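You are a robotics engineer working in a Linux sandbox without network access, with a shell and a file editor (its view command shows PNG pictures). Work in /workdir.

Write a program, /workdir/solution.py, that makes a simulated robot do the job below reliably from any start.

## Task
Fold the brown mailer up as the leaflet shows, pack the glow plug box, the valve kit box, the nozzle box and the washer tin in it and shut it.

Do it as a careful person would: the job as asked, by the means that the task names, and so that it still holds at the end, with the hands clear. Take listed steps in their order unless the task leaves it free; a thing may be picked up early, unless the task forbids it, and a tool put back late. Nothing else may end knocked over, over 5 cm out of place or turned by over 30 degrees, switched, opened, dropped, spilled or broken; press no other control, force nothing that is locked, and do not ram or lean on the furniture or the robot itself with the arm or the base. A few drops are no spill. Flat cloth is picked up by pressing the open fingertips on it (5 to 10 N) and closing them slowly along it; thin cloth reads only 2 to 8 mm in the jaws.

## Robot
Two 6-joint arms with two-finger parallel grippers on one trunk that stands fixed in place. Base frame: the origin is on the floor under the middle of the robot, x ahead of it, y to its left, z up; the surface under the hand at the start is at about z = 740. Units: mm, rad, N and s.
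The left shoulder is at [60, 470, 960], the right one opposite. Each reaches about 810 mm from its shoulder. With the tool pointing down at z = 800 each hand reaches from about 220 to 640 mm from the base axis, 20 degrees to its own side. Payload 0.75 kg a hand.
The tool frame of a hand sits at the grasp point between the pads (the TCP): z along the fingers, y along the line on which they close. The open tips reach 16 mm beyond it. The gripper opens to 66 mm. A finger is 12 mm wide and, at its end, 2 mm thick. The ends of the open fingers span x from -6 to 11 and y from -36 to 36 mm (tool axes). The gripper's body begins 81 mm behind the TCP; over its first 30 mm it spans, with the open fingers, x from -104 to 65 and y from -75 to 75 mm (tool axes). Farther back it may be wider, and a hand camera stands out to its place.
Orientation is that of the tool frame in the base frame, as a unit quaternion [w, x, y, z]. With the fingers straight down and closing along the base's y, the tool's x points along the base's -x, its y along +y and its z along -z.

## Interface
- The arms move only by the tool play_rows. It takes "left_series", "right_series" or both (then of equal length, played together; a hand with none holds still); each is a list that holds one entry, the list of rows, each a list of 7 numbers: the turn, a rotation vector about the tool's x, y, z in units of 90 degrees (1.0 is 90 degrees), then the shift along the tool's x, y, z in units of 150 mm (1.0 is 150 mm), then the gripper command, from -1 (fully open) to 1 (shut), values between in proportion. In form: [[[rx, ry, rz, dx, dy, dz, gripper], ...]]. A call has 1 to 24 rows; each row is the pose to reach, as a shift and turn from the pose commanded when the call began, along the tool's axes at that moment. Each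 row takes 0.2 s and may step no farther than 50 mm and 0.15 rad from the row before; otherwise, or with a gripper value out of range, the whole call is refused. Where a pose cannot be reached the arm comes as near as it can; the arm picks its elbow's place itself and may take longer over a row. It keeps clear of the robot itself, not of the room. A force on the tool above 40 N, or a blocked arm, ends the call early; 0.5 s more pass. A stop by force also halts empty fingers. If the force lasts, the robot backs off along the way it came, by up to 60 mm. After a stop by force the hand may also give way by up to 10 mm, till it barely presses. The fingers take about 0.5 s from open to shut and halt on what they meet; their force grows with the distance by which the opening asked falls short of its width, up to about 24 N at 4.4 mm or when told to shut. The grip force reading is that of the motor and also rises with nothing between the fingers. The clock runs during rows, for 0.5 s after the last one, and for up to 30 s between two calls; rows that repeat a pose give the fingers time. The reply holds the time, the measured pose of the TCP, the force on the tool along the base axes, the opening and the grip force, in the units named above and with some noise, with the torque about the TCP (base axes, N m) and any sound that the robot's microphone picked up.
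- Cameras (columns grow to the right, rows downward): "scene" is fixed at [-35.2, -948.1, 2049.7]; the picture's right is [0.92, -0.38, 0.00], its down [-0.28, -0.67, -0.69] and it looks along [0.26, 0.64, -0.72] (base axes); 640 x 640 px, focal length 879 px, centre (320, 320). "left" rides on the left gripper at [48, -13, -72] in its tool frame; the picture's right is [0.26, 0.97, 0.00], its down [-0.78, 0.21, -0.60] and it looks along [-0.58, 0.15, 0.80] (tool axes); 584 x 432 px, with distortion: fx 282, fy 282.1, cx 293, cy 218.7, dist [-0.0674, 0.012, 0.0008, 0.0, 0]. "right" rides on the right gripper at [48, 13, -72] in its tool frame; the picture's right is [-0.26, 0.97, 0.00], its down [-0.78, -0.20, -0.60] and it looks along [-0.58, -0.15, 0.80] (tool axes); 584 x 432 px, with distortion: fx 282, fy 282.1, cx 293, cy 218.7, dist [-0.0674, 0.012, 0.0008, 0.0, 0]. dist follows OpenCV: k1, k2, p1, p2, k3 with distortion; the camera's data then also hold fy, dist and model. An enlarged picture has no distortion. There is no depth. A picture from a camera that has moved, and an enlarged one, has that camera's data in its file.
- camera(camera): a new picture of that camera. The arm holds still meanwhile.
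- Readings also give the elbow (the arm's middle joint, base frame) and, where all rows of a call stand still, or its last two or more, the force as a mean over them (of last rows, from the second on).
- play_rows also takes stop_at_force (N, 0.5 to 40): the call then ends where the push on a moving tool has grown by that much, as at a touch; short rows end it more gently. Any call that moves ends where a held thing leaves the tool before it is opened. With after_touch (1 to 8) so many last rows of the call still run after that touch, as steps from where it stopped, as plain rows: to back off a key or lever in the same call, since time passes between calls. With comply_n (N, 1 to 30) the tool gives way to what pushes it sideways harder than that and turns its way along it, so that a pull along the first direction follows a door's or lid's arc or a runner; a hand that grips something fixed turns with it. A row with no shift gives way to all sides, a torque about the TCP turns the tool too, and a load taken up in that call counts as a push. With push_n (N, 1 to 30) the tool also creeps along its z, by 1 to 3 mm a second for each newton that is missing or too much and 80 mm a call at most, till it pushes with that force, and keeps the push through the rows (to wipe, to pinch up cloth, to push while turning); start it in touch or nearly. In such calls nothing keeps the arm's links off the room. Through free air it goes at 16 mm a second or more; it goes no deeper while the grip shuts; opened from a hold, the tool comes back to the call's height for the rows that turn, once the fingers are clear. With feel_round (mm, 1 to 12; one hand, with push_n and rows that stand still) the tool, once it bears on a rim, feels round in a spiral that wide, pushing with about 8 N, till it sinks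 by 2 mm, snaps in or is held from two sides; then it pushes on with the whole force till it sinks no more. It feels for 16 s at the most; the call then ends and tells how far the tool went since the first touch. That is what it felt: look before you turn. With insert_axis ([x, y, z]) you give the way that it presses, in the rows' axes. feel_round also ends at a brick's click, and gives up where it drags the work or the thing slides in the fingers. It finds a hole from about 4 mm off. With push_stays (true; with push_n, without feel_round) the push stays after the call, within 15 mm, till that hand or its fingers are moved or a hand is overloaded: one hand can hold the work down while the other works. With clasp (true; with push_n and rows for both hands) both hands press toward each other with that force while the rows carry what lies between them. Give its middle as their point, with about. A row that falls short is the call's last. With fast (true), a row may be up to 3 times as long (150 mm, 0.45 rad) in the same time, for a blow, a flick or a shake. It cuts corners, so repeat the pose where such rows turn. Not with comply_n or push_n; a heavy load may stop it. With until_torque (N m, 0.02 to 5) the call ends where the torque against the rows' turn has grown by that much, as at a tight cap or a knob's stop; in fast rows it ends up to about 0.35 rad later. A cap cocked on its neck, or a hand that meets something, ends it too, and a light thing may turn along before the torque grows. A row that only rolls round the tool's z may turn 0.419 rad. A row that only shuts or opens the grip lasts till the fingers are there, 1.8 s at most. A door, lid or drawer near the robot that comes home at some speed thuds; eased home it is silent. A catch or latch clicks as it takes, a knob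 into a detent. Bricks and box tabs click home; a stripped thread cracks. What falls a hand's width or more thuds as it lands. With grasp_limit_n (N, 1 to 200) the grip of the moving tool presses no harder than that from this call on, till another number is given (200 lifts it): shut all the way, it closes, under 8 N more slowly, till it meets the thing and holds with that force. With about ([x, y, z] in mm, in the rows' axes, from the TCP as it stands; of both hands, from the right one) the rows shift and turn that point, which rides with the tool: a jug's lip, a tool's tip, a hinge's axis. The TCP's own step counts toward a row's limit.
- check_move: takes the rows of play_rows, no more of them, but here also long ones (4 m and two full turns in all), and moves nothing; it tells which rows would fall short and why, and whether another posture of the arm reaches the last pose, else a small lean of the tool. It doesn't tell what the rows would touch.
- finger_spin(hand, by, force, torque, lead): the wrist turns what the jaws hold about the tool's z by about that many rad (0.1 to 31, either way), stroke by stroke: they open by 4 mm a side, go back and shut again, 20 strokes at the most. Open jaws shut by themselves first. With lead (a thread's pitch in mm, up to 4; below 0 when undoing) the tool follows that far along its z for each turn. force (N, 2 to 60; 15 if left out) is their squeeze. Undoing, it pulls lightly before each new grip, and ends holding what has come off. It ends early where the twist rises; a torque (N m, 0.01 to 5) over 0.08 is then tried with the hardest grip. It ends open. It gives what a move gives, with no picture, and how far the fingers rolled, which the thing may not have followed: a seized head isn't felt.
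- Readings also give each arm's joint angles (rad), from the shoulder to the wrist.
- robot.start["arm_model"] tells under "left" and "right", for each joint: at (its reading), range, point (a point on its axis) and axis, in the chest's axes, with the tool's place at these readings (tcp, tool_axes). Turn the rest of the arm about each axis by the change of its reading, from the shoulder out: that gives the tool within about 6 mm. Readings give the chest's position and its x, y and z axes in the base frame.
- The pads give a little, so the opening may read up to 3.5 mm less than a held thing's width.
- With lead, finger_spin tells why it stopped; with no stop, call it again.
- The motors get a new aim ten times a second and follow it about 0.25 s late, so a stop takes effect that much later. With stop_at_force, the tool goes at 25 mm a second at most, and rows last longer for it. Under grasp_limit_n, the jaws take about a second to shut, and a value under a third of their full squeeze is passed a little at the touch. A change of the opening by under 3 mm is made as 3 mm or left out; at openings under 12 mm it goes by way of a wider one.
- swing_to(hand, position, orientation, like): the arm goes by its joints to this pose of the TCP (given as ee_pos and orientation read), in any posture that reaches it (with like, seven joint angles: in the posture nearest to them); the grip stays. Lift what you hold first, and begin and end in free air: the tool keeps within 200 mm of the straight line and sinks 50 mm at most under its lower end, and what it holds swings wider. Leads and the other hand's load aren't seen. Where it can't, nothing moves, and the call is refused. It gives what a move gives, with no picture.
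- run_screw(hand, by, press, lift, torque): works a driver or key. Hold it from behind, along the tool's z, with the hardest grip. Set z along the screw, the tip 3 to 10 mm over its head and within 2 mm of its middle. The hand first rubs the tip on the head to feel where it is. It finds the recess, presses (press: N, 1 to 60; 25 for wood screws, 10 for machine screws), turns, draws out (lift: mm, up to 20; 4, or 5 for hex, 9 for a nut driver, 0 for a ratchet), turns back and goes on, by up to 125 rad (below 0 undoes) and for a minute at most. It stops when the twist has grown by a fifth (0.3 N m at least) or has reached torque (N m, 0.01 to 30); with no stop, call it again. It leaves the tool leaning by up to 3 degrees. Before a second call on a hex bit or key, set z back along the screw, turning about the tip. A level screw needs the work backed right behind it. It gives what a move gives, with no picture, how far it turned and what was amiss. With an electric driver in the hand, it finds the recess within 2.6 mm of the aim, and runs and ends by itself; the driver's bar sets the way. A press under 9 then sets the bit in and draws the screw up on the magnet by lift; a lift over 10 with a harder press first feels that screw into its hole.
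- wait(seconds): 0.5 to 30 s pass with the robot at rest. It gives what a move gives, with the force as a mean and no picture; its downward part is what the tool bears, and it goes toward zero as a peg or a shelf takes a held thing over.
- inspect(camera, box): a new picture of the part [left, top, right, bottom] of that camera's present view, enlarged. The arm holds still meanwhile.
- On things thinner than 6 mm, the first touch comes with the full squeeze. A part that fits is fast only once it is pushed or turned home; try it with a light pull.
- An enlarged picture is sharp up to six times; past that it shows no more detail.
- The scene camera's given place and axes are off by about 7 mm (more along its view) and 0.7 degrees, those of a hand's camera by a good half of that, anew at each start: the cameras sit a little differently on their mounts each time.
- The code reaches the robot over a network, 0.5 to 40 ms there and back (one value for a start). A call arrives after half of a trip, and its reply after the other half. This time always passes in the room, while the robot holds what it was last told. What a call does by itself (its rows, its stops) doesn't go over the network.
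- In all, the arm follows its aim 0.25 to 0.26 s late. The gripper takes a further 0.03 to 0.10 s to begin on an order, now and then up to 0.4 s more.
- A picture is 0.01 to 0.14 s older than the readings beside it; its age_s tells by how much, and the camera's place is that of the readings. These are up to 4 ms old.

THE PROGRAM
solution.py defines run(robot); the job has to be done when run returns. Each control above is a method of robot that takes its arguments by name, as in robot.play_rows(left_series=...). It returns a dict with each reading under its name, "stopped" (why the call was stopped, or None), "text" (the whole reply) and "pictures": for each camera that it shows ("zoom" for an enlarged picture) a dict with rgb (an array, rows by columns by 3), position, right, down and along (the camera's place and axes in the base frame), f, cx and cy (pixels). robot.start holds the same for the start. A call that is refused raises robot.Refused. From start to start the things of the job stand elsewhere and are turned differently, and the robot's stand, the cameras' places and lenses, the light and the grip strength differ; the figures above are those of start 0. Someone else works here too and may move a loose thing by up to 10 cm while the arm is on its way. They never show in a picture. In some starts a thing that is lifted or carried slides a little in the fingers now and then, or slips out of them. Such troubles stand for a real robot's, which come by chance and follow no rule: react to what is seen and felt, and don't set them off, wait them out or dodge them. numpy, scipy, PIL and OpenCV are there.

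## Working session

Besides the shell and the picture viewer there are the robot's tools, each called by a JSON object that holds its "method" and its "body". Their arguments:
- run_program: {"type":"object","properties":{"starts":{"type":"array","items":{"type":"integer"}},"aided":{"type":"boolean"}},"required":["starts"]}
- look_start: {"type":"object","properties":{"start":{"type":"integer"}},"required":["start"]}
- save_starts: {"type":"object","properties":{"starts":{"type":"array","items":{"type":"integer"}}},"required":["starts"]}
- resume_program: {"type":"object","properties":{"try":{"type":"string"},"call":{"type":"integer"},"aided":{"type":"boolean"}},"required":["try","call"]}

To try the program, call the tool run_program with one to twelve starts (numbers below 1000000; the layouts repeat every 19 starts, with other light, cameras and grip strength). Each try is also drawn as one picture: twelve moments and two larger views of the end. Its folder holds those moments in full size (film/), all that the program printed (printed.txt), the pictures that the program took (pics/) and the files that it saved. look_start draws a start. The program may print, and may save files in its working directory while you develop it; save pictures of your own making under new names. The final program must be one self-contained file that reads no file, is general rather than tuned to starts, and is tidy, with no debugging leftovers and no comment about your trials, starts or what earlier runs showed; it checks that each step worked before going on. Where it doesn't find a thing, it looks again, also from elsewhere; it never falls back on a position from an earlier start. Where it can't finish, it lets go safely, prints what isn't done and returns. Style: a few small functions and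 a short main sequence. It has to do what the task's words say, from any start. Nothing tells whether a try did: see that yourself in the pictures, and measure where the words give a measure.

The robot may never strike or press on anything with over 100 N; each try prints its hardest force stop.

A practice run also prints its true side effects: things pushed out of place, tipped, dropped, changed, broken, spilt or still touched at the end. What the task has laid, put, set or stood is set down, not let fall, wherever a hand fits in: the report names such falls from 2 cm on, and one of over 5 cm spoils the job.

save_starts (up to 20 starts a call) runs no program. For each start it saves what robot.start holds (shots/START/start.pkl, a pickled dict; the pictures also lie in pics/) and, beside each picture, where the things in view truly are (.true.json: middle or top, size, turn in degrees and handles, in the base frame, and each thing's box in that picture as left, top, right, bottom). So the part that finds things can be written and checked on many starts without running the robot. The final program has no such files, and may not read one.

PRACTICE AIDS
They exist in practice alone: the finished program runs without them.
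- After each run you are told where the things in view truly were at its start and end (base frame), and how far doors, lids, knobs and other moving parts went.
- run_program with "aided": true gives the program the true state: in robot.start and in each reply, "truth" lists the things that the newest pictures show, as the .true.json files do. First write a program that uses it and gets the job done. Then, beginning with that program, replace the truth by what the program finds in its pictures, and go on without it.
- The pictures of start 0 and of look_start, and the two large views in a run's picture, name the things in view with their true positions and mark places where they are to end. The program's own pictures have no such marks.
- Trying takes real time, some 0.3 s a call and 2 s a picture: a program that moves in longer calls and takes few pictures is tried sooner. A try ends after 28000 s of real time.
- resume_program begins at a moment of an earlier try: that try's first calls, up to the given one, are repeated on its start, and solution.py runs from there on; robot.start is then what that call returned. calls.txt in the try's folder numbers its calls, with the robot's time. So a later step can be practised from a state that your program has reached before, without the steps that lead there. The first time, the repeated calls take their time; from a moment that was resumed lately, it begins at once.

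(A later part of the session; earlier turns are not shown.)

View /workdir/pics/scenes0.png

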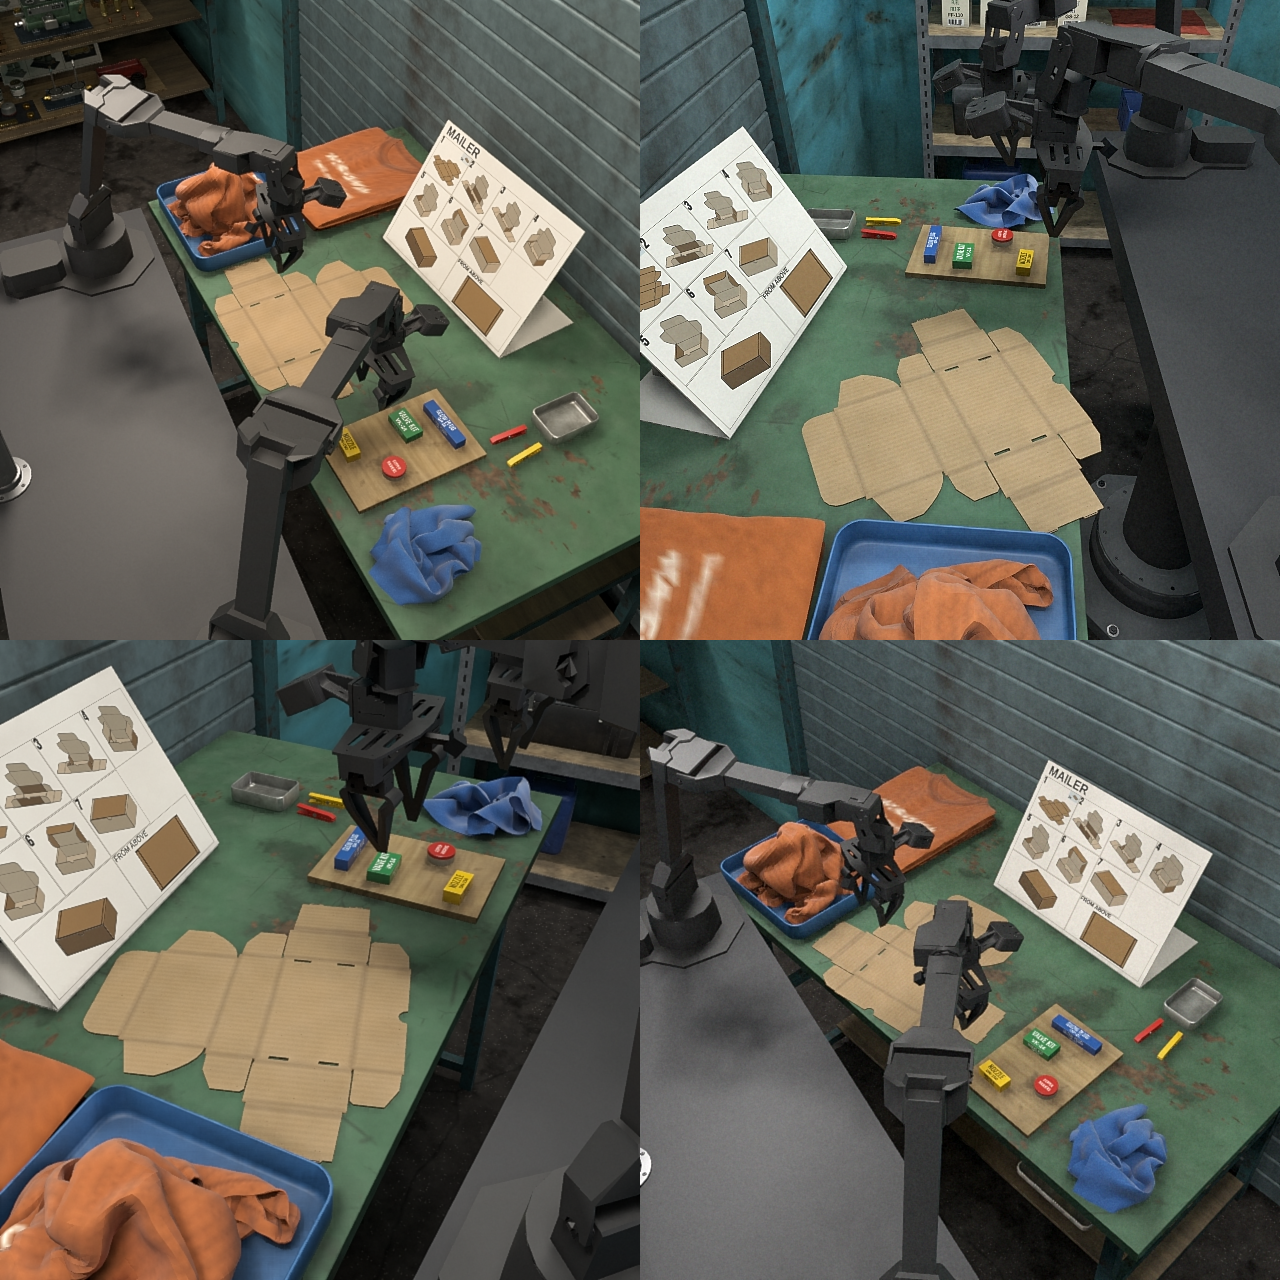

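View /workdir/pics/scenes1.png

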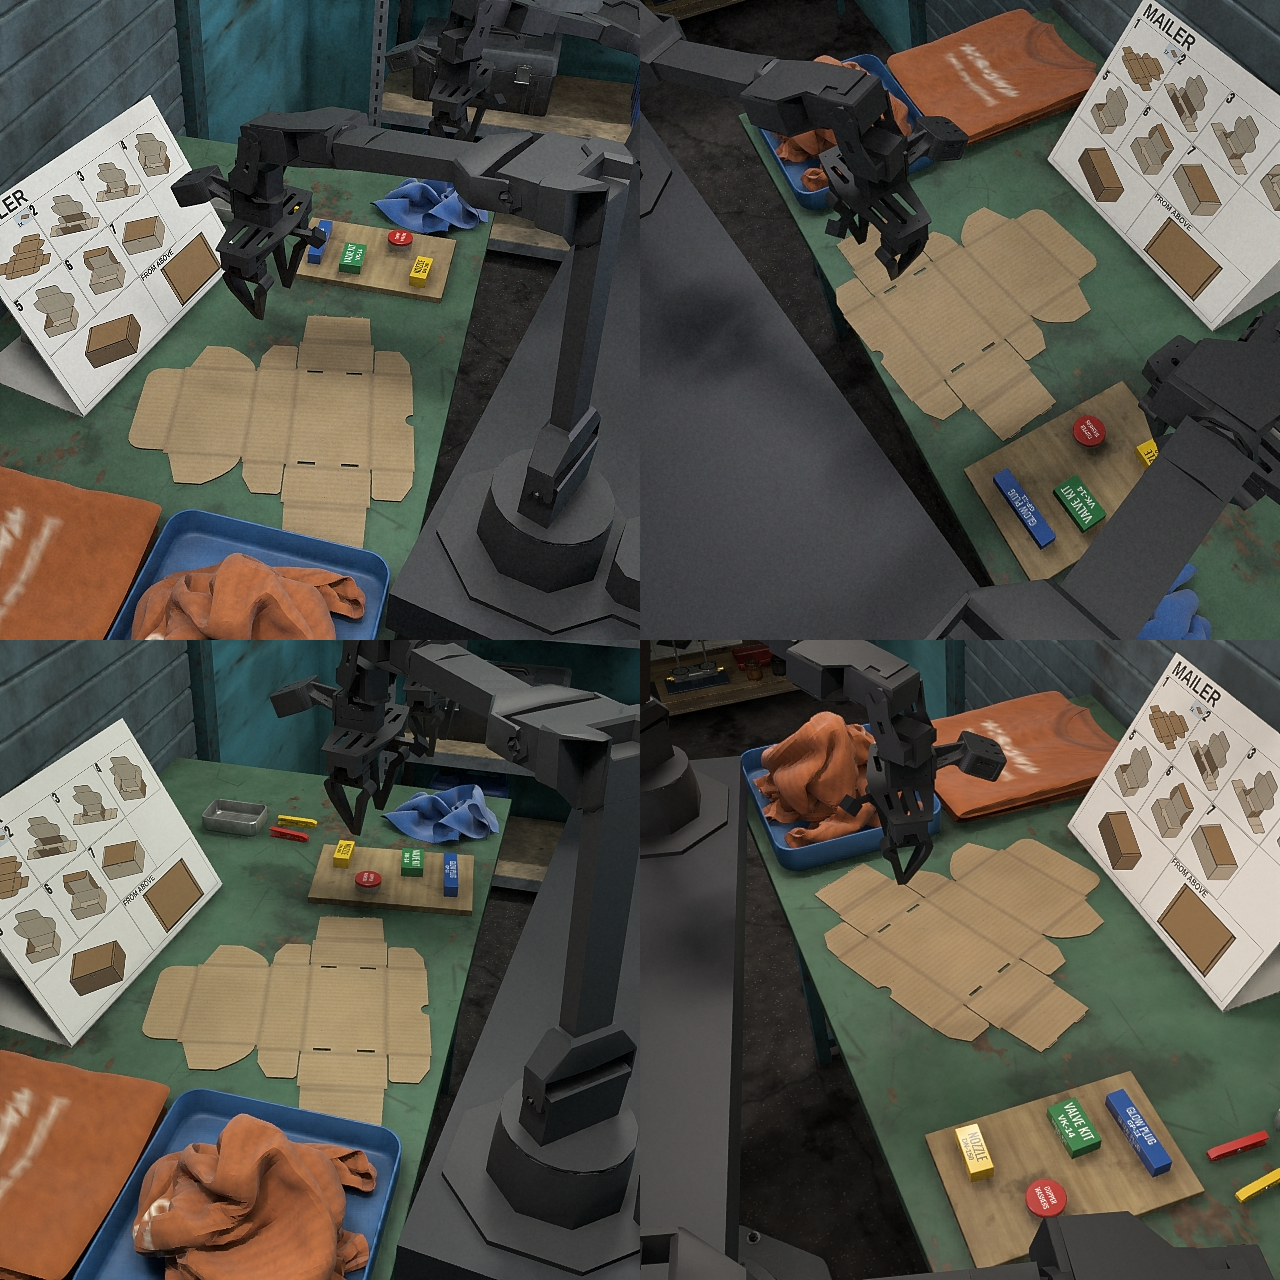

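View /workdir/pics/scenes2.png

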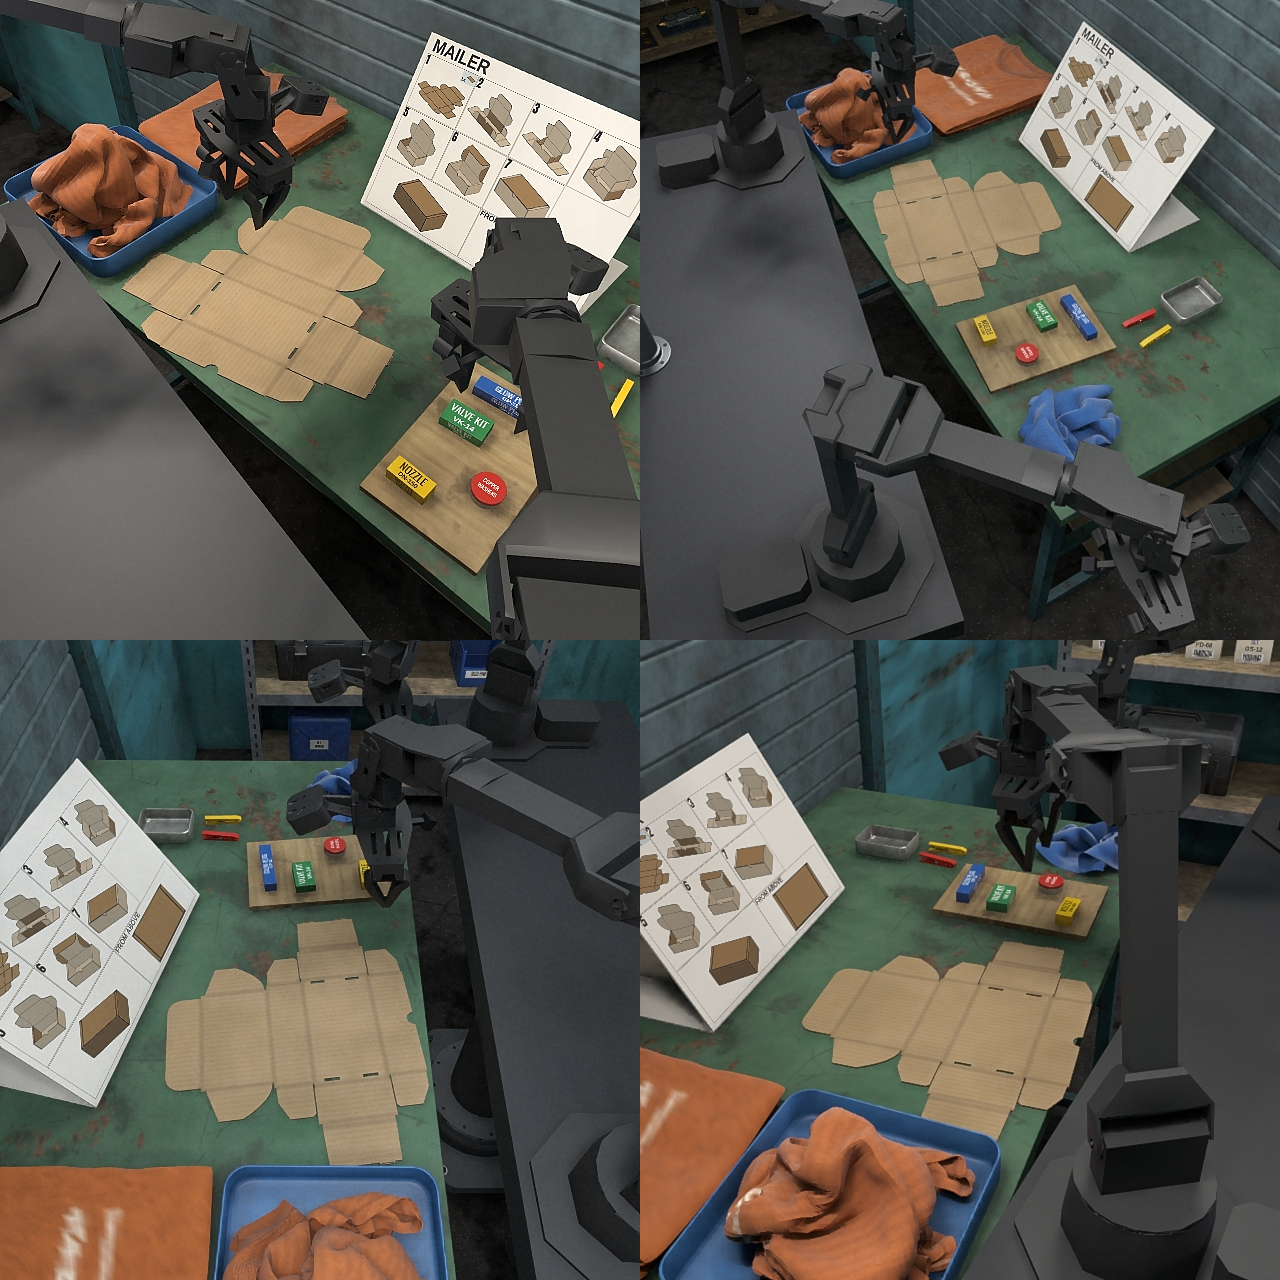

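View /workdir/pics/scenes3.png

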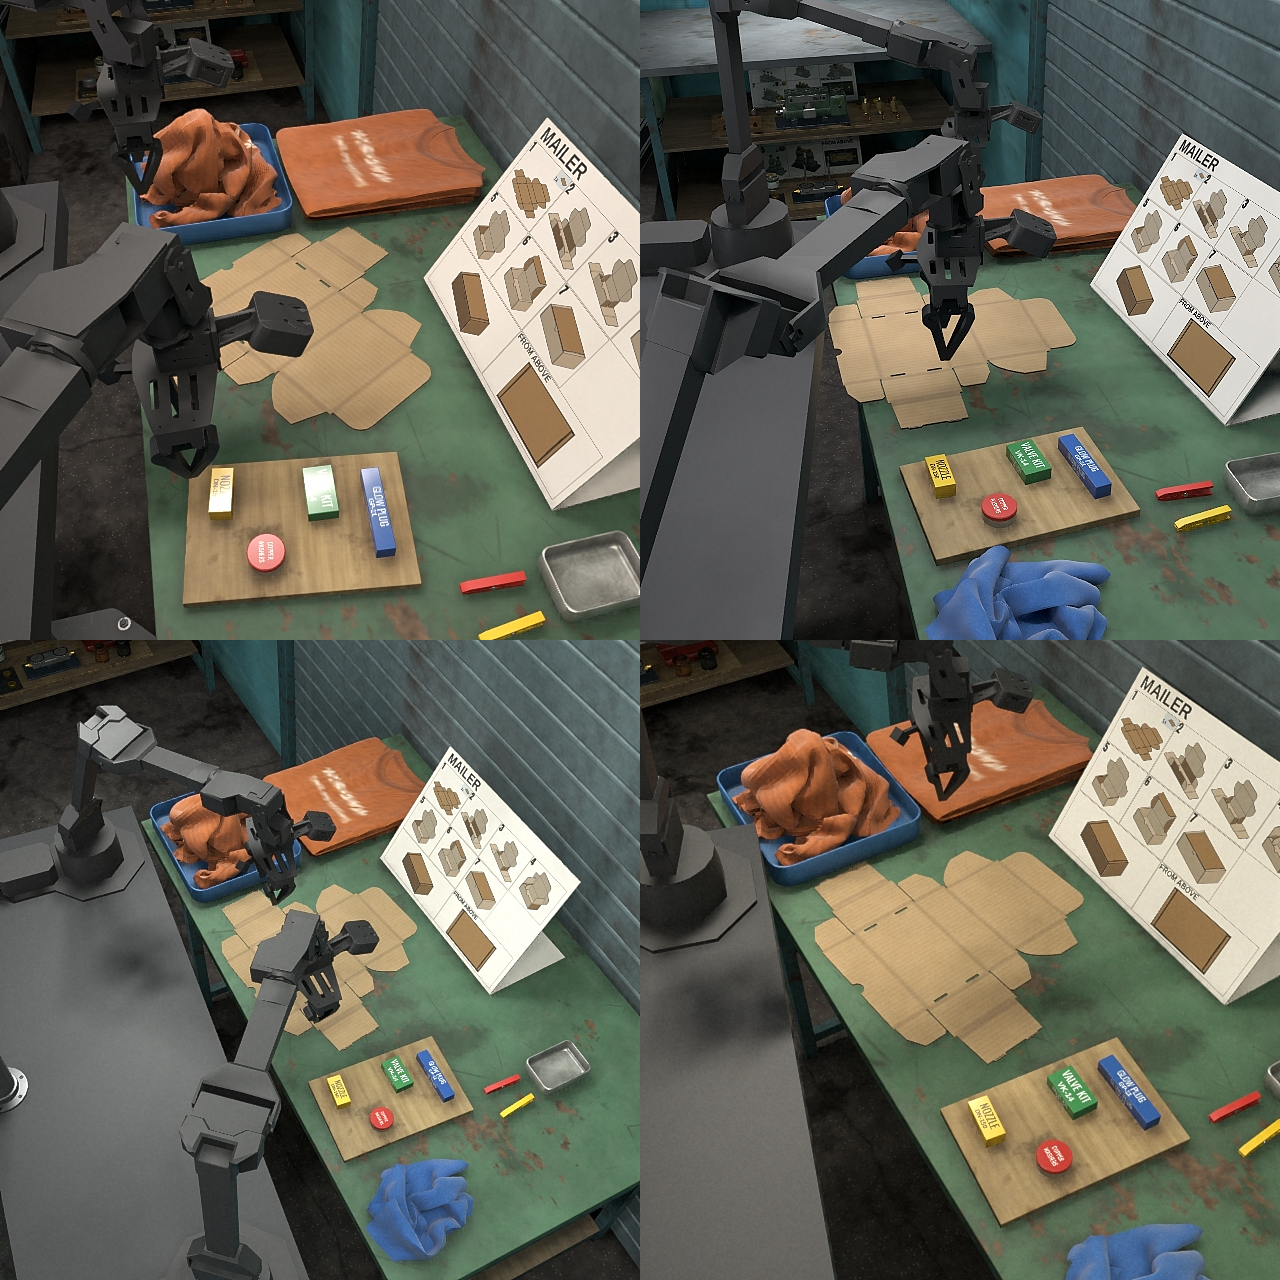

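View /workdir/pics/scenes4.png

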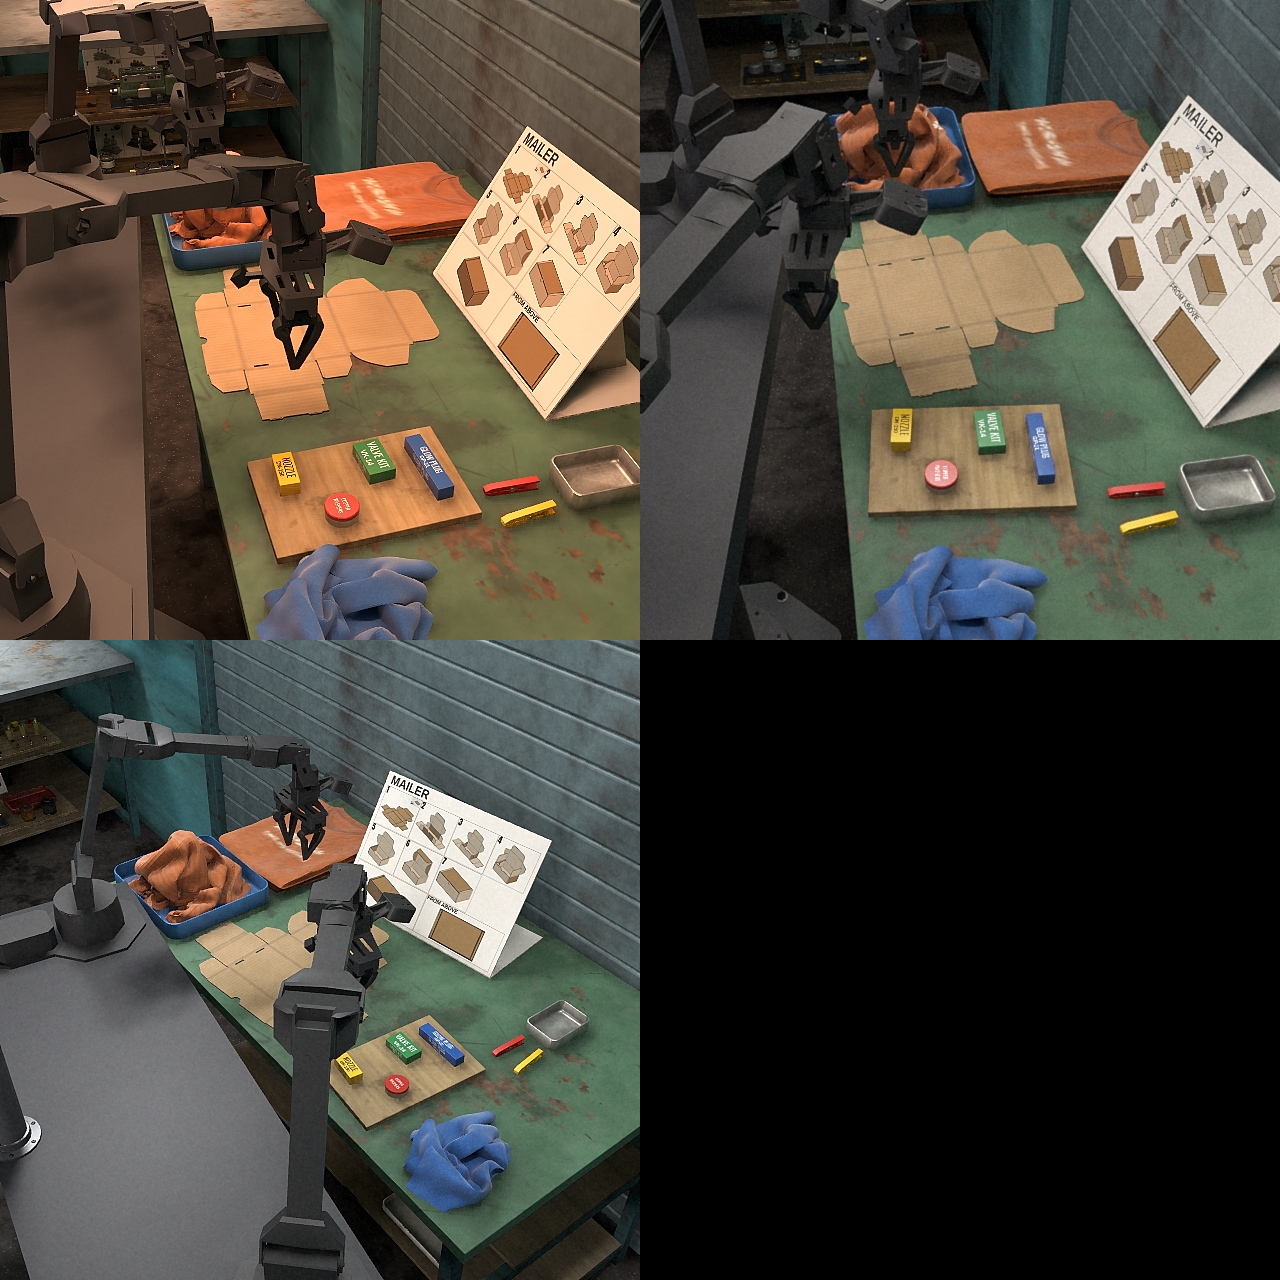

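```bash
cd /workdir; cat > solution.py <<'EOF'
import json
def run(robot):
    print(json.dumps(robot.start.get('truth'))[:6000])
    for box in ([380,20,640,280],[410,30,540,160],[500,70,640,210],[380,90,520,230],[100,190,400,420],[180,60,340,240]):
        r=robot.inspect(camera='scene',box=box)
        print(r['text']); print({k:(v if k!='rgb' else v.shape) for k,v in r['pictures']['zoom'].items()})
    r=robot.camera(camera='left'); print(r.keys()); print(r['text'])
    r=robot.play_rows(left_series=[[[0,0,0,0,0,0,1]]*4]); print(r.keys()); print(r['text']); print(r['pictures'].keys())
    r=robot.inspect(camera='scene',box=[180,100,310,240])
    r=robot.camera(camera='left')
    r=robot.wait(seconds=0.5); print(r.keys()); print(r['text'])
    r=robot.check_move(left_series=[[[0,0,0,0,0,1,1]]]); print(r.keys()); print(r['text'])
EOF
```

```text
(no output)
```

{"method": "run_program", "body": {"starts": [8], "aided": true}}

```text
start 8: the program ran to its end; ended at 3 s after 12 calls; force stops 0; side effects: none; picture: runs/002_start8/film.png
truly, at the start (base frame, mm): brown mailer middle [360.0, 241.0, 741.0], turned -67.0 degrees; glow plug box middle [539.0, -111.0, 762.0], turned -75.0 degrees; brown mailer inside top [364.0, 242.0, 743.0], turned -67.0 degrees; valve kit box middle [471.0, -94.0, 761.0], turned -75.0 degrees; nozzle box middle [355.0, -110.0, 762.0], turned -81.0 degrees; washer tin middle [420.0, -178.0, 761.0], turned -78.0 degrees; spares board middle [449.0, -129.0, 746.0], turned -78.0 degrees; brown mailer front wall middle [284.0, 208.0, 741.0], turned to 0.0 degrees (shut 90.0, open 0.0); brown mailer back wall middle [437.0, 273.0, 741.0], turned to -0.0 degrees (shut 90.0, open 0.0); brown mailer right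 outer wall middle [408.0, 128.0, 741.0], turned to -0.0 degrees (shut 90.0, open 0.0); brown mailer right front ear middle [329.0, 104.0, 741.0], turned to -0.0 degrees (shut 90.0, open 0.0); blue cloth middle [428.0, -324.0, 758.0], its own corners [[541.0, -274.0, 751.0], [511.0, -359.0, 741.0], [330.0, -324.0, 741.0], [420.0, -234.0, 748.0]], 26% lying open; brown mailer right back ear middle [480.0, 168.0, 741.0], turned to 0.0 degrees (shut 90.0, open 0.0); brown mailer left outer wall middle [312.0, 354.0, 741.0], turned to -0.0 degrees (shut 90.0, open 0.0); brown mailer right wall top middle [421.0, 98.0, 741.0], turned to 0.0 degrees (shut 90.0, open 0.0); brown mailer left front ear middle [241.0, 314.0, 741.0], turned to -0.0 degrees (shut 90.0, open 0.0)
truly, at the end (base frame, mm): brown mailer middle [360.0, 241.0, 741.0], turned -67.0 degrees; glow plug box middle [539.0, -111.0, 762.0], turned -75.0 degrees; brown mailer inside top [364.0, 242.0, 743.0], turned -67.0 degrees; valve kit box middle [471.0, -94.0, 761.0], turned -75.0 degrees; nozzle box middle [355.0, -110.0, 762.0], turned -81.0 degrees; washer tin middle [420.0, -178.0, 761.0], turned -78.0 degrees; spares board middle [449.0, -129.0, 746.0], turned -78.0 degrees; brown mailer front wall middle [284.0, 208.0, 741.0], turned to 0.0 degrees (shut 90.0, open 0.0); brown mailer back wall middle [437.0, 273.0, 741.0], turned to -0.0 degrees (shut 90.0, open 0.0); brown mailer right outer wall middle [408.0, 128.0, 741.0], turned to -0.0 degrees (shut 90.0, open 0.0); brown mailer right front ear middle [329.0, 104.0, 741.0], turned to -0.0 degrees (shut 90.0, open 0.0); blue cloth middle [428.0, -324.0, 758.0], its own corners [[541.0, -274.0, 751.0], [511.0, -359.0, 741.0], [330.0, -324.0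, 741.0], [420.0, -234.0, 748.0]], 26% lying open; brown mailer right back ear middle [480.0, 168.0, 741.0], turned to 0.0 degrees (shut 90.0, open 0.0); brown mailer left outer wall middle [312.0, 354.0, 741.0], turned to -0.0 degrees (shut 90.0, open 0.0); brown mailer right wall top middle [421.0, 98.0, 741.0], turned to 0.0 degrees (shut 90.0, open 0.0); brown mailer left front ear middle [241.0, 314.0, 741.0], turned to -0.0 degrees (shut 90.0, open 0.0)
truly, parts that move: brown mailer front wall turns from 90 (shut) to 0 (open) degrees: 0 at the start, 0 to 0 on the way, 0 at the end; brown mailer back wall turns from 90 (shut) to 0 (open) degrees: -0 at the start, -0 to -0 on the way, -0 at the end; brown mailer right outer wall turns from 90 (shut) to 0 (open) degrees: -0 at the start, -0 to -0 on the way, -0 at the end; brown mailer right front ear turns from 90 (shut) to 0 (open) degrees: -0 at the start, -0 to -0 on the way, -0 at the end; brown mailer right back ear turns from 90 (shut) to 0 (open) degrees: 0 at the start, 0 to 0 on the way, 0 at the end; brown mailer left outer wall turns from 90 (shut) to 0 (open) degrees: -0 at the start, -0 to -0 on the way, -0 at the end; brown mailer right wall top turns from 90 (shut) to 0 (open) degrees: 0 at the start, 0 to 0 on the way, 0 at the end; brown mailer left front ear turns from 90 (shut) to 0 (open) degrees: -0 at the start, -0 to -0 on the way, -0 at the end
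'left_opening', 'left_finger_force', 'left_joint angles', 'left_elbow', 'right_ee_pos', 'right_orientation', 'right_wrist_force', 'right_mean force', 'right_torque', 'right_opening', 'right_finger_force', 'right_joint angles', 'right_elbow', "left joints allow a turn about the tool's z of", 'chest position', 'chest axes', 'truth', 'pictures'])
clock: 1.9
left_ee_pos: [353.7, 222.8, 983.5]
left_orientation: [-0.007, 0.002, 1.0, 0.005]
left_wrist_force: [2.4, -1.6, 0.7]
left_mean force: [0.83, -0.35, 0.51]
left_torque: [0.08, 0.07, 0.03]
left_opening: 0.0
left_finger_force: 25.3
left_joint angles: [0.7, 0.12, 0.0, 1.677, 0.002, 1.363, 0.695]
left_elbow: [133.1, 409.1, 1251.0]
right_ee_pos: [383.2, -162.4, 973.0]
right_orientation: [-0.009, -0.003, 1.0, -0.006]
right_wrist_force: [1.7, 2.9, 1.9]
right_mean force: [2.6, 2.89, 1.54]
right_torque: [-0.13, 0.05, -0.05]
right_opening: 65.9
right_finger_force: 0.0
right_joint angles: [0.759, 0.335, 0.0, 1.407, 0.005, 1.422, 0.75]
right_elbow: [172.0, -363.0, 1224.1]
left joints allow a turn about the tool's z of: [3.665, -2.269]
chest position: [-0.2, 0.1, 959.9]
chest axes: [[1.0, 0.0, 0.0], [0.0, 1.0, 0.0], [0.0, 0.0, 1.0]]
dict_keys([])
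dict_keys(['stopped', 'text', 'clock', 'left_ee_pos', 'left_orientation', 'left_wrist_force', 'left_mean force', 'left_torque', 'left_opening', 'left_finger_force', 'left_joint angles', 'left_elbow', 'right_ee_pos', 'right_orientation', 'right_wrist_force', 'right_mean force', 'right_torque', 'right_opening', 'right_finger_force', 'right_joint angles', 'right_elbow', 'chest position', 'chest axes', 'truth', 'pictures'])
clock: 2.9
left_ee_pos: [353.7, 222.8, 983.5]
left_orientation: [-0.007, 0.002, 1.0, 0.005]
left_wrist_force: [0.3, -0.4, 1.1]
left_mean force: [1.03, -0.88, 1.05]
left_torque: [0.02, 0.09, 0.03]
left_opening: 0.0
left_finger_force: 26.0
left_joint angles: [0.7, 0.12, 0.0, 1.677, 0.002, 1.363, 0.695]
left_elbow: [133.1, 409.1, 1251.0]
right_ee_pos: [383.2, -162.4, 973.0]
right_orientation: [-0.009, -0.003, 1.0, -0.006]
right_wrist_force: [2.6, 3.3, 1.6]
right_mean force: [2.88, 2.91, 1.48]
right_torque: [-0.12, 0.06, -0.01]
right_opening: 65.9
right_finger_force: 0.1
right_joint angles: [0.759, 0.335, 0.0, 1.407, 0.005, 1.422, 0.75]
right_elbow: [172.0, -363.0, 1224.1]
chest position: [-0.2, 0.1, 959.9]
chest axes: [[1.0, 0.0, 0.0], [0.0, 1.0, 0.0], [0.0, 0.0, 1.0]]
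dict_keys(['stopped', 'text', 'every row is in reach', 'truth', 'pictures'])
every row is in reach
```

```bash
cd /workdir; ls -R runs/002_start8 | head -60; cat runs/002_start8/calls.txt; grep -v '^left_\|^right_\|^chest' runs/002_start8/printed.txt | cut -c1-400 | tail -n +2 | head -30
```

```text
runs/002_start8:
calls.txt
film
film.png
pics
printed.txt
solution.py

runs/002_start8/film:
00_0s.png
01_0s.png
02_0s.png
03_0s.png
04_0s.png
05_0s.png
06_3s.png
07_3s.png
08_3s.png
09_3s.png
10_3s.png
11_3s.png

runs/002_start8/pics:
000_left.json
000_left.png
000_right.json
000_right.png
000_scene.json
000_scene.png
001_zoom.json
001_zoom.png
002_zoom.json
002_zoom.png
003_zoom.json
003_zoom.png
004_zoom.json
004_zoom.png
005_zoom.json
005_zoom.png
006_zoom.json
006_zoom.png
007_left.json
007_left.png
009_zoom.json
009_zoom.png
010_left.json
010_left.png
1 0.0 s inspect
2 0.1 s inspect
3 0.1 s inspect
4 0.1 s inspect
5 0.1 s inspect
6 0.1 s inspect
7 0.1 s camera
8 1.9 s play_rows
9 1.9 s inspect
10 1.9 s camera
11 2.9 s wait
12 2.9 s check_move
2.46 times; it has an f, cx and cy of its own
{'position': array([  13. , -351.9, 1522.4]), 'right': array([ 0.7891, -0.6143,  0.    ]), 'down': array([-0.467 , -0.5998, -0.6497]), 'along': array([ 0.3991,  0.5126, -0.7602]), 'f': 1654.2, 'cx': -147.7, 'cy': 738.5, 'age_s': 0.049, 'rgb': (640, 640, 3)}
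4.92 times; it has an f, cx and cy of its own
{'position': array([  13. , -351.9, 1522.4]), 'right': array([ 0.7891, -0.6143,  0.    ]), 'down': array([-0.467 , -0.5998, -0.6497]), 'along': array([ 0.3991,  0.5126, -0.7602]), 'f': 3308.4, 'cx': -443.1, 'cy': 1427.7, 'age_s': 0.036, 'rgb': (640, 640, 3)}
4.57 times; it has an f, cx and cy of its own
{'position': array([  13. , -351.9, 1522.4]), 'right': array([ 0.7891, -0.6143,  0.    ]), 'down': array([-0.467 , -0.5998, -0.6497]), 'along': array([ 0.3991,  0.5126, -0.7602]), 'f': 3072.1, 'cx': -822.9, 'cy': 1142.9, 'age_s': 0.022, 'rgb': (640, 640, 3)}
4.57 times; it has an f, cx and cy of its own
{'position': array([  13. , -351.9, 1522.4]), 'right': array([ 0.7891, -0.6143,  0.    ]), 'down': array([-0.467 , -0.5998, -0.6497]), 'along': array([ 0.3991,  0.5126, -0.7602]), 'f': 3072.1, 'cx': -274.3, 'cy': 1051.4, 'age_s': 0.042, 'rgb': (640, 640, 3)}
2.13 times; it has an f, cx and cy of its own
{'position': array([  13. , -351.9, 1522.4]), 'right': array([ 0.7891, -0.6143,  0.    ]), 'down': array([-0.467 , -0.5998, -0.6497]), 'along': array([ 0.3991,  0.5126, -0.7602]), 'f': 1433.6, 'cx': 469.3, 'cy': 352.0, 'age_s': 0.029, 'rgb': (640, 640, 3)}
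3.56 times; it has an f, cx and cy of its own
{'position': array([  13. , -351.9, 1522.4]), 'right': array([ 0.7891, -0.6143,  0.    ]), 'down': array([-0.467 , -0.5998, -0.6497]), 'along': array([ 0.3991,  0.5126, -0.7602]), 'f': 2389.4, 'cx': 533.3, 'cy': 924.4, 'age_s': 0.049, 'rgb': (640, 640, 3)}
dict_keys(['stopped', 'text', 'taken', 'truth', 'pictures'])
taken
dict_keys(['stopped', 'text', 'clock', 'left_ee_pos', 'left_orientation', 'left_wrist_force', 'left_mean force', 'left_torque', 'left_opening', 'left_finger_force', 'left_joint angles', 'left_elbow', 'right_ee_pos', 'right_orientation', 'right_wrist_force', 'right_mean force', 'right_torque', 'right_opening', 'right_finger_force', 'right_joint angles', 'right_elbow', "left joints allow a turn abou
clock: 1.9
left joints allow a turn about the tool's z of: [3.665, -2.269]
dict_keys([])
dict_keys(['stopped', 'text', 'clock', 'left_ee_pos', 'left_orientation', 'left_wrist_force', 'left_mean force', 'left_torque', 'left_opening', 'left_finger_force', 'left_joint angles', 'left_elbow', 'right_ee_pos', 'right_orientation', 'right_wrist_force', 'right_mean force', 'right_torque', 'right_opening', 'right_finger_force', 'right_joint angles', 'right_elbow', 'chest position', 'chest axes'
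clock: 2.9
dict_keys(['stopped', 'text', 'every row is in reach', 'truth', 'pictures'])
every row is in reach
```

View /workdir/runs/002_start8/pics/001_zoom.png

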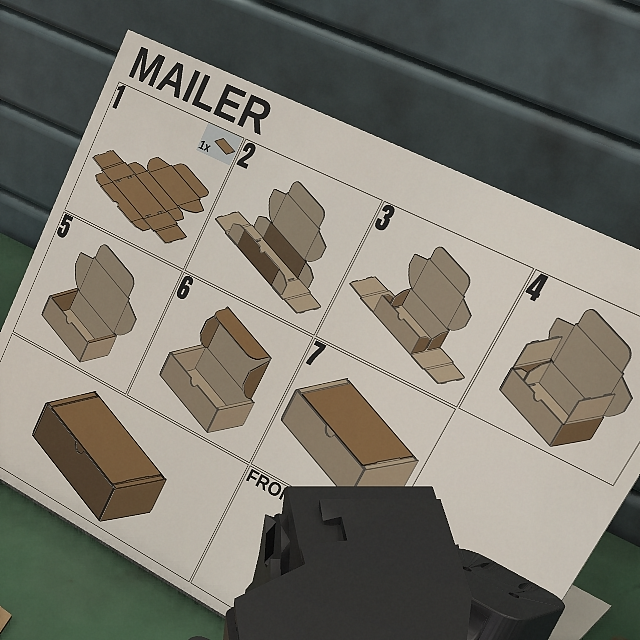

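View /workdir/runs/002_start8/pics/002_zoom.png

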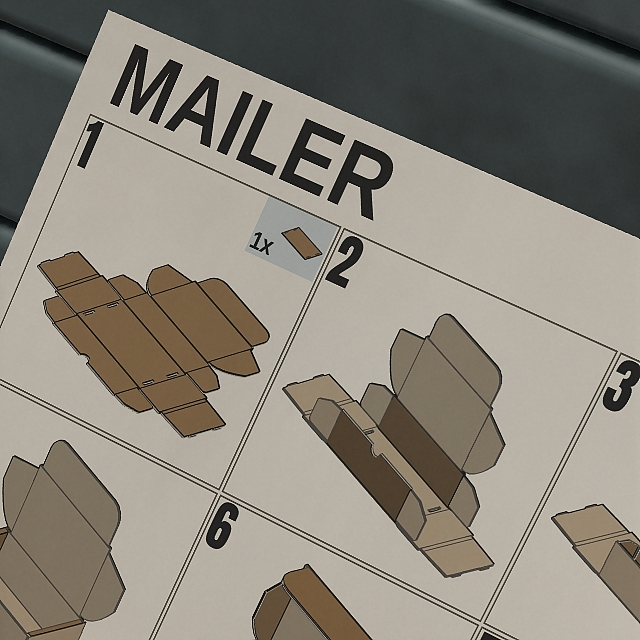

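View /workdir/runs/002_start8/pics/003_zoom.png

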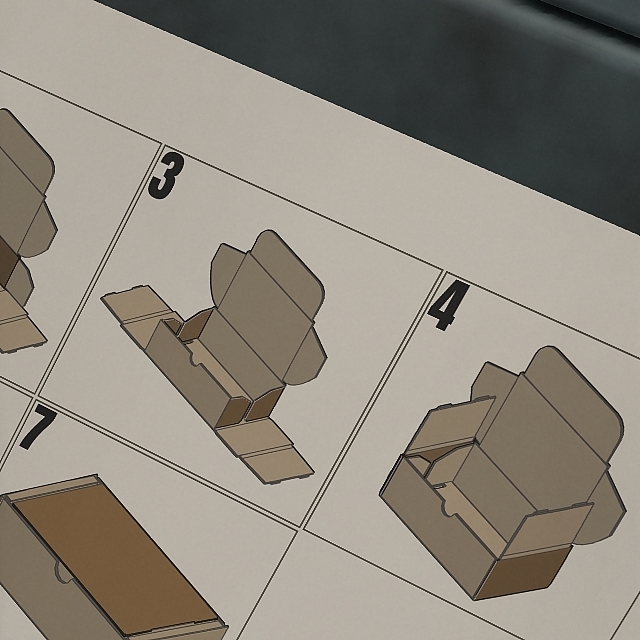

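View /workdir/runs/002_start8/pics/005_zoom.png

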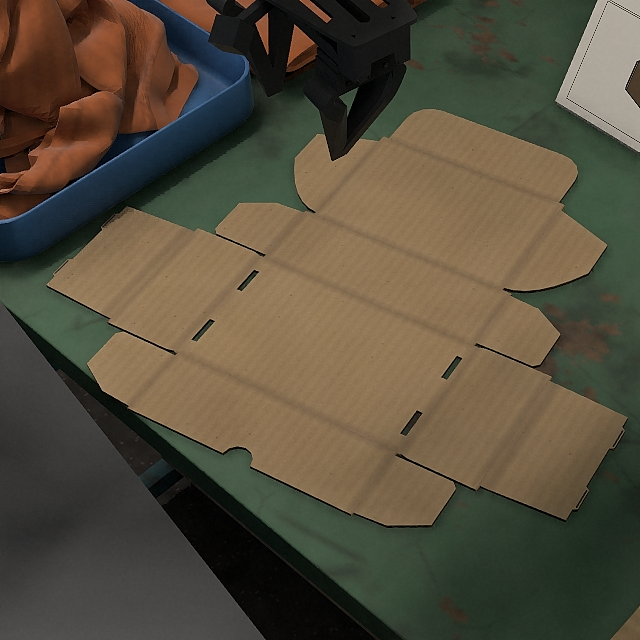

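View /workdir/runs/002_start8/pics/006_zoom.png

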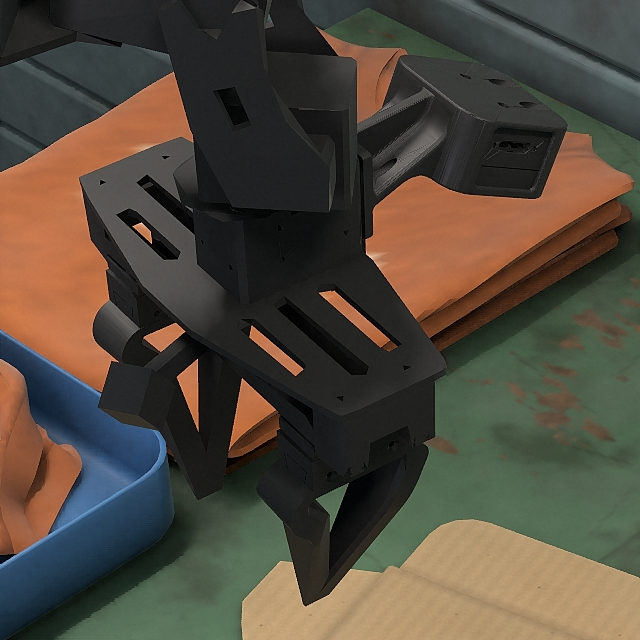

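View /workdir/runs/002_start8/pics/010_left.png

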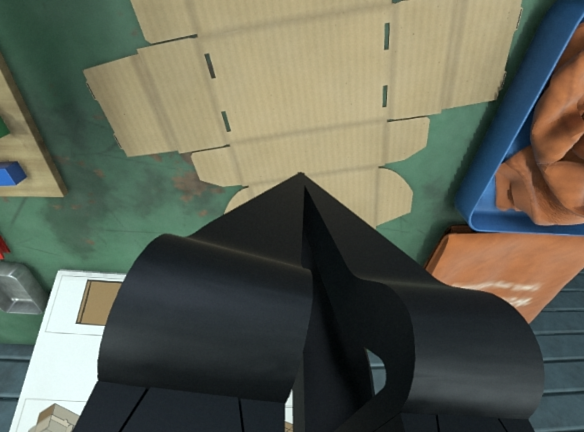

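```bash
cd /workdir; cat > geo.py <<'EOF'
import json,numpy as np,collections
acc=collections.defaultdict(lambda:collections.defaultdict(list))
for s in range(19):
    T={}
    for c in ['scene','left','right']:
        for t in json.load(open(f'shots/{s}/pics/000_{c}.true.json'))['things']:
            T.setdefault(t['name'],t)
    m=T['brown mailer']; a=np.radians(m['yaw']+90); c=np.array(m['centre']); c[2]=740
    R=np.array([[np.cos(a),-np.sin(a),0],[np.sin(a),np.cos(a),0],[0,0,1]])
    for n,t in T.items():
        if 'pivot' in t:
            acc[n]['centre'].append(R.T@(np.array(t['centre'])-c))
            acc[n]['pivot'].append(R.T@(np.array(t['pivot'])-c))
            acc[n]['axis'].append(R.T@(np.array(t['axis'])))
            acc[n]['so'].append(t['shut_open'])
            if 'handles' in t: acc[n]['h'].append(R.T@(np.array(t['handles'][0])-c))
for n,d in sorted(acc.items()):
    print(n,len(d['centre']),{k:np.round(np.mean(v,0),1).tolist() for k,v in d.items()})
EOF
python3 geo.py
cat > rect.py <<'EOF'
import json,cv2,numpy as np
d=json.load(open('runs/002_start8/pics/005_zoom.json')); im=cv2.imread('runs/002_start8/pics/005_zoom.png')
a=np.radians(23); c=np.array([360,241,743.])
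R=np.array([[np.cos(a),-np.sin(a),0],[np.sin(a),np.cos(a),0],[0,0,1]])
S=2.4
X,Y=np.meshgrid(np.arange(300,-140,-1/S),np.arange(240,-240,-1/S),indexing='ij')
P=np.stack([X,Y,0*X],-1)@R.T+c-np.array(d['position'])
z=P@np.array(d['along']); u=d['cx']+d['f']*(P@np.array(d['right']))/z; v=d['cy']+d['f']*(P@np.array(d['down']))/z
o=cv2.remap(im,u.astype('f4'),v.astype('f4'),cv2.INTER_CUBIC)
for x in range(-100,300,50):
    cv2.putText(o,str(x),(0,int((300-x)*S)),0,.5,(255,255,255)); cv2.line(o,(0,int((300-x)*S)),(30,int((300-x)*S)),(255,255,255))
for y in range(-200,240,50):
    cv2.putText(o,str(y),(int((240-y)*S),12),0,.5,(255,255,255)); cv2.line(o,(int((240-y)*S),0),(int((240-y)*S),30),(255,255,255))
cv2.imwrite('pics/rect.png',o)
EOF
python3 rect.py; head -1 runs/002_start8/printed.txt | cut -c1-300; python3 -c "import mujoco" ; pip list 2>/dev/null | head -40
```

```text
brown mailer back wall 18 {'centre': [83.2, -0.2, 1.0], 'pivot': [53.8, -0.2, 1.0], 'axis': [-0.0, -1.0, 0.0], 'so': [90.0, 0.0]}
brown mailer front wall 17 {'centre': [-82.8, -0.0, 1.0], 'pivot': [-54.1, 0.1, 1.0], 'axis': [-0.0, 1.0, 0.0], 'so': [90.0, 0.0]}
brown mailer left back ear 5 {'centre': [81.9, 113.1, 1.0], 'pivot': [83.9, 89.5, 1.0], 'axis': [1.0, -0.0, 0.0], 'so': [90.0, 0.0], 'h': [78.2, 131.7, 1.0]}
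brown mailer left front ear 13 {'centre': [-81.4, 113.8, 1.0], 'pivot': [-83.5, 89.9, 1.0], 'axis': [1.0, -0.0, 0.0], 'so': [90.0, 0.0], 'h': [-77.7, 132.1, 1.0]}
brown mailer left inner wall 3 {'centre': [-0.1, 186.1, 1.0], 'pivot': [0.1, 157.8, 1.0], 'axis': [1.0, -0.0, 0.0], 'so': [90.0, 0.0], 'h': [-0.0, 206.8, 1.0]}
brown mailer left lid wing 4 {'centre': [165.2, 103.0, 1.0], 'pivot': [162.8, 81.5, 1.0], 'axis': [1.0, -0.0, 0.0], 'so': [90.0, 0.0], 'h': [176.1, 122.6, 1.0]}
brown mailer left outer wall 15 {'centre': [0.2, 122.5, 1.0], 'pivot': [0.2, 93.3, 1.0], 'axis': [1.0, -0.0, 0.0], 'so': [90.0, 0.0]}
brown mailer left wall top 7 {'centre': [0.4, 154.8, 1.0], 'pivot': [0.3, 150.9, 1.0], 'axis': [1.0, -0.0, 0.0], 'so': [90.0, 0.0]}
brown mailer lid 4 {'centre': [164.5, -0.2, 1.0], 'pivot': [111.8, -0.1, 1.0], 'axis': [-0.0, -1.0, 0.0], 'so': [90.0, 0.0]}
brown mailer right back ear 13 {'centre': [81.3, -113.9, 1.0], 'pivot': [83.5, -90.3, 1.0], 'axis': [-1.0, 0.0, 0.0], 'so': [90.0, 0.0], 'h': [77.6, -132.1, 1.0]}
brown mailer right front ear 15 {'centre': [-81.8, -113.5, 1.0], 'pivot': [-83.9, -89.9, 1.0], 'axis': [-1.0, 0.0, 0.0], 'so': [90.0, 0.0], 'h': [-77.8, -131.8, 1.0]}
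brown mailer right inner wall 13 {'centre': [-0.1, -186.7, 1.0], 'pivot': [-0.2, -158.0, 1.0], 'axis': [-1.0, -0.0, 0.0], 'so': [90.0, 0.0], 'h': [-0.2, -207.4, 1.0]}
brown mailer right lid wing 4 {'centre': [165.0, -103.7, 1.0], 'pivot': [162.8, -82.3, 1.0], 'axis': [-1.0, 0.0, 0.0], 'so': [90.0, 0.0], 'h': [176.1, -123.2, 1.0]}
brown mailer right outer wall 16 {'centre': [-0.1, -122.4, 1.0], 'pivot': [-0.1, -93.3, 1.0], 'axis': [-1.0, 0.0, 0.0], 'so': [90.0, 0.0]}
brown mailer right wall top 15 {'centre': [-0.2, -154.8, 1.0], 'pivot': [-0.3, -151.4, 1.0], 'axis': [-1.0, 0.0, 0.0], 'so': [90.0, 0.0]}
brown mailer tuck flap 2 {'centre': [242.8, -1.1, 1.0], 'pivot': [216.8, -0.2, 1.0], 'axis': [-0.0, -1.0, 0.0], 'so': [90.0, 0.0], 'h': [260.2, -1.0, 1.0]}
[{"name": "brown mailer", "centre": [360.0, 241.0, 741.0], "size": [186.0, 108.0, 3.0], "yaw": -67.0, "tilt": 0, "foot_top_z": [740.0, 743.0]}, {"name": "glow plug box", "centre": [539.0, -111.0, 762.0], "size": [104.0, 22.0, 20.0], "yaw": -75.0, "tilt": 0, "foot_top_z": [752.0, 772.0]}, {"name": "b
```

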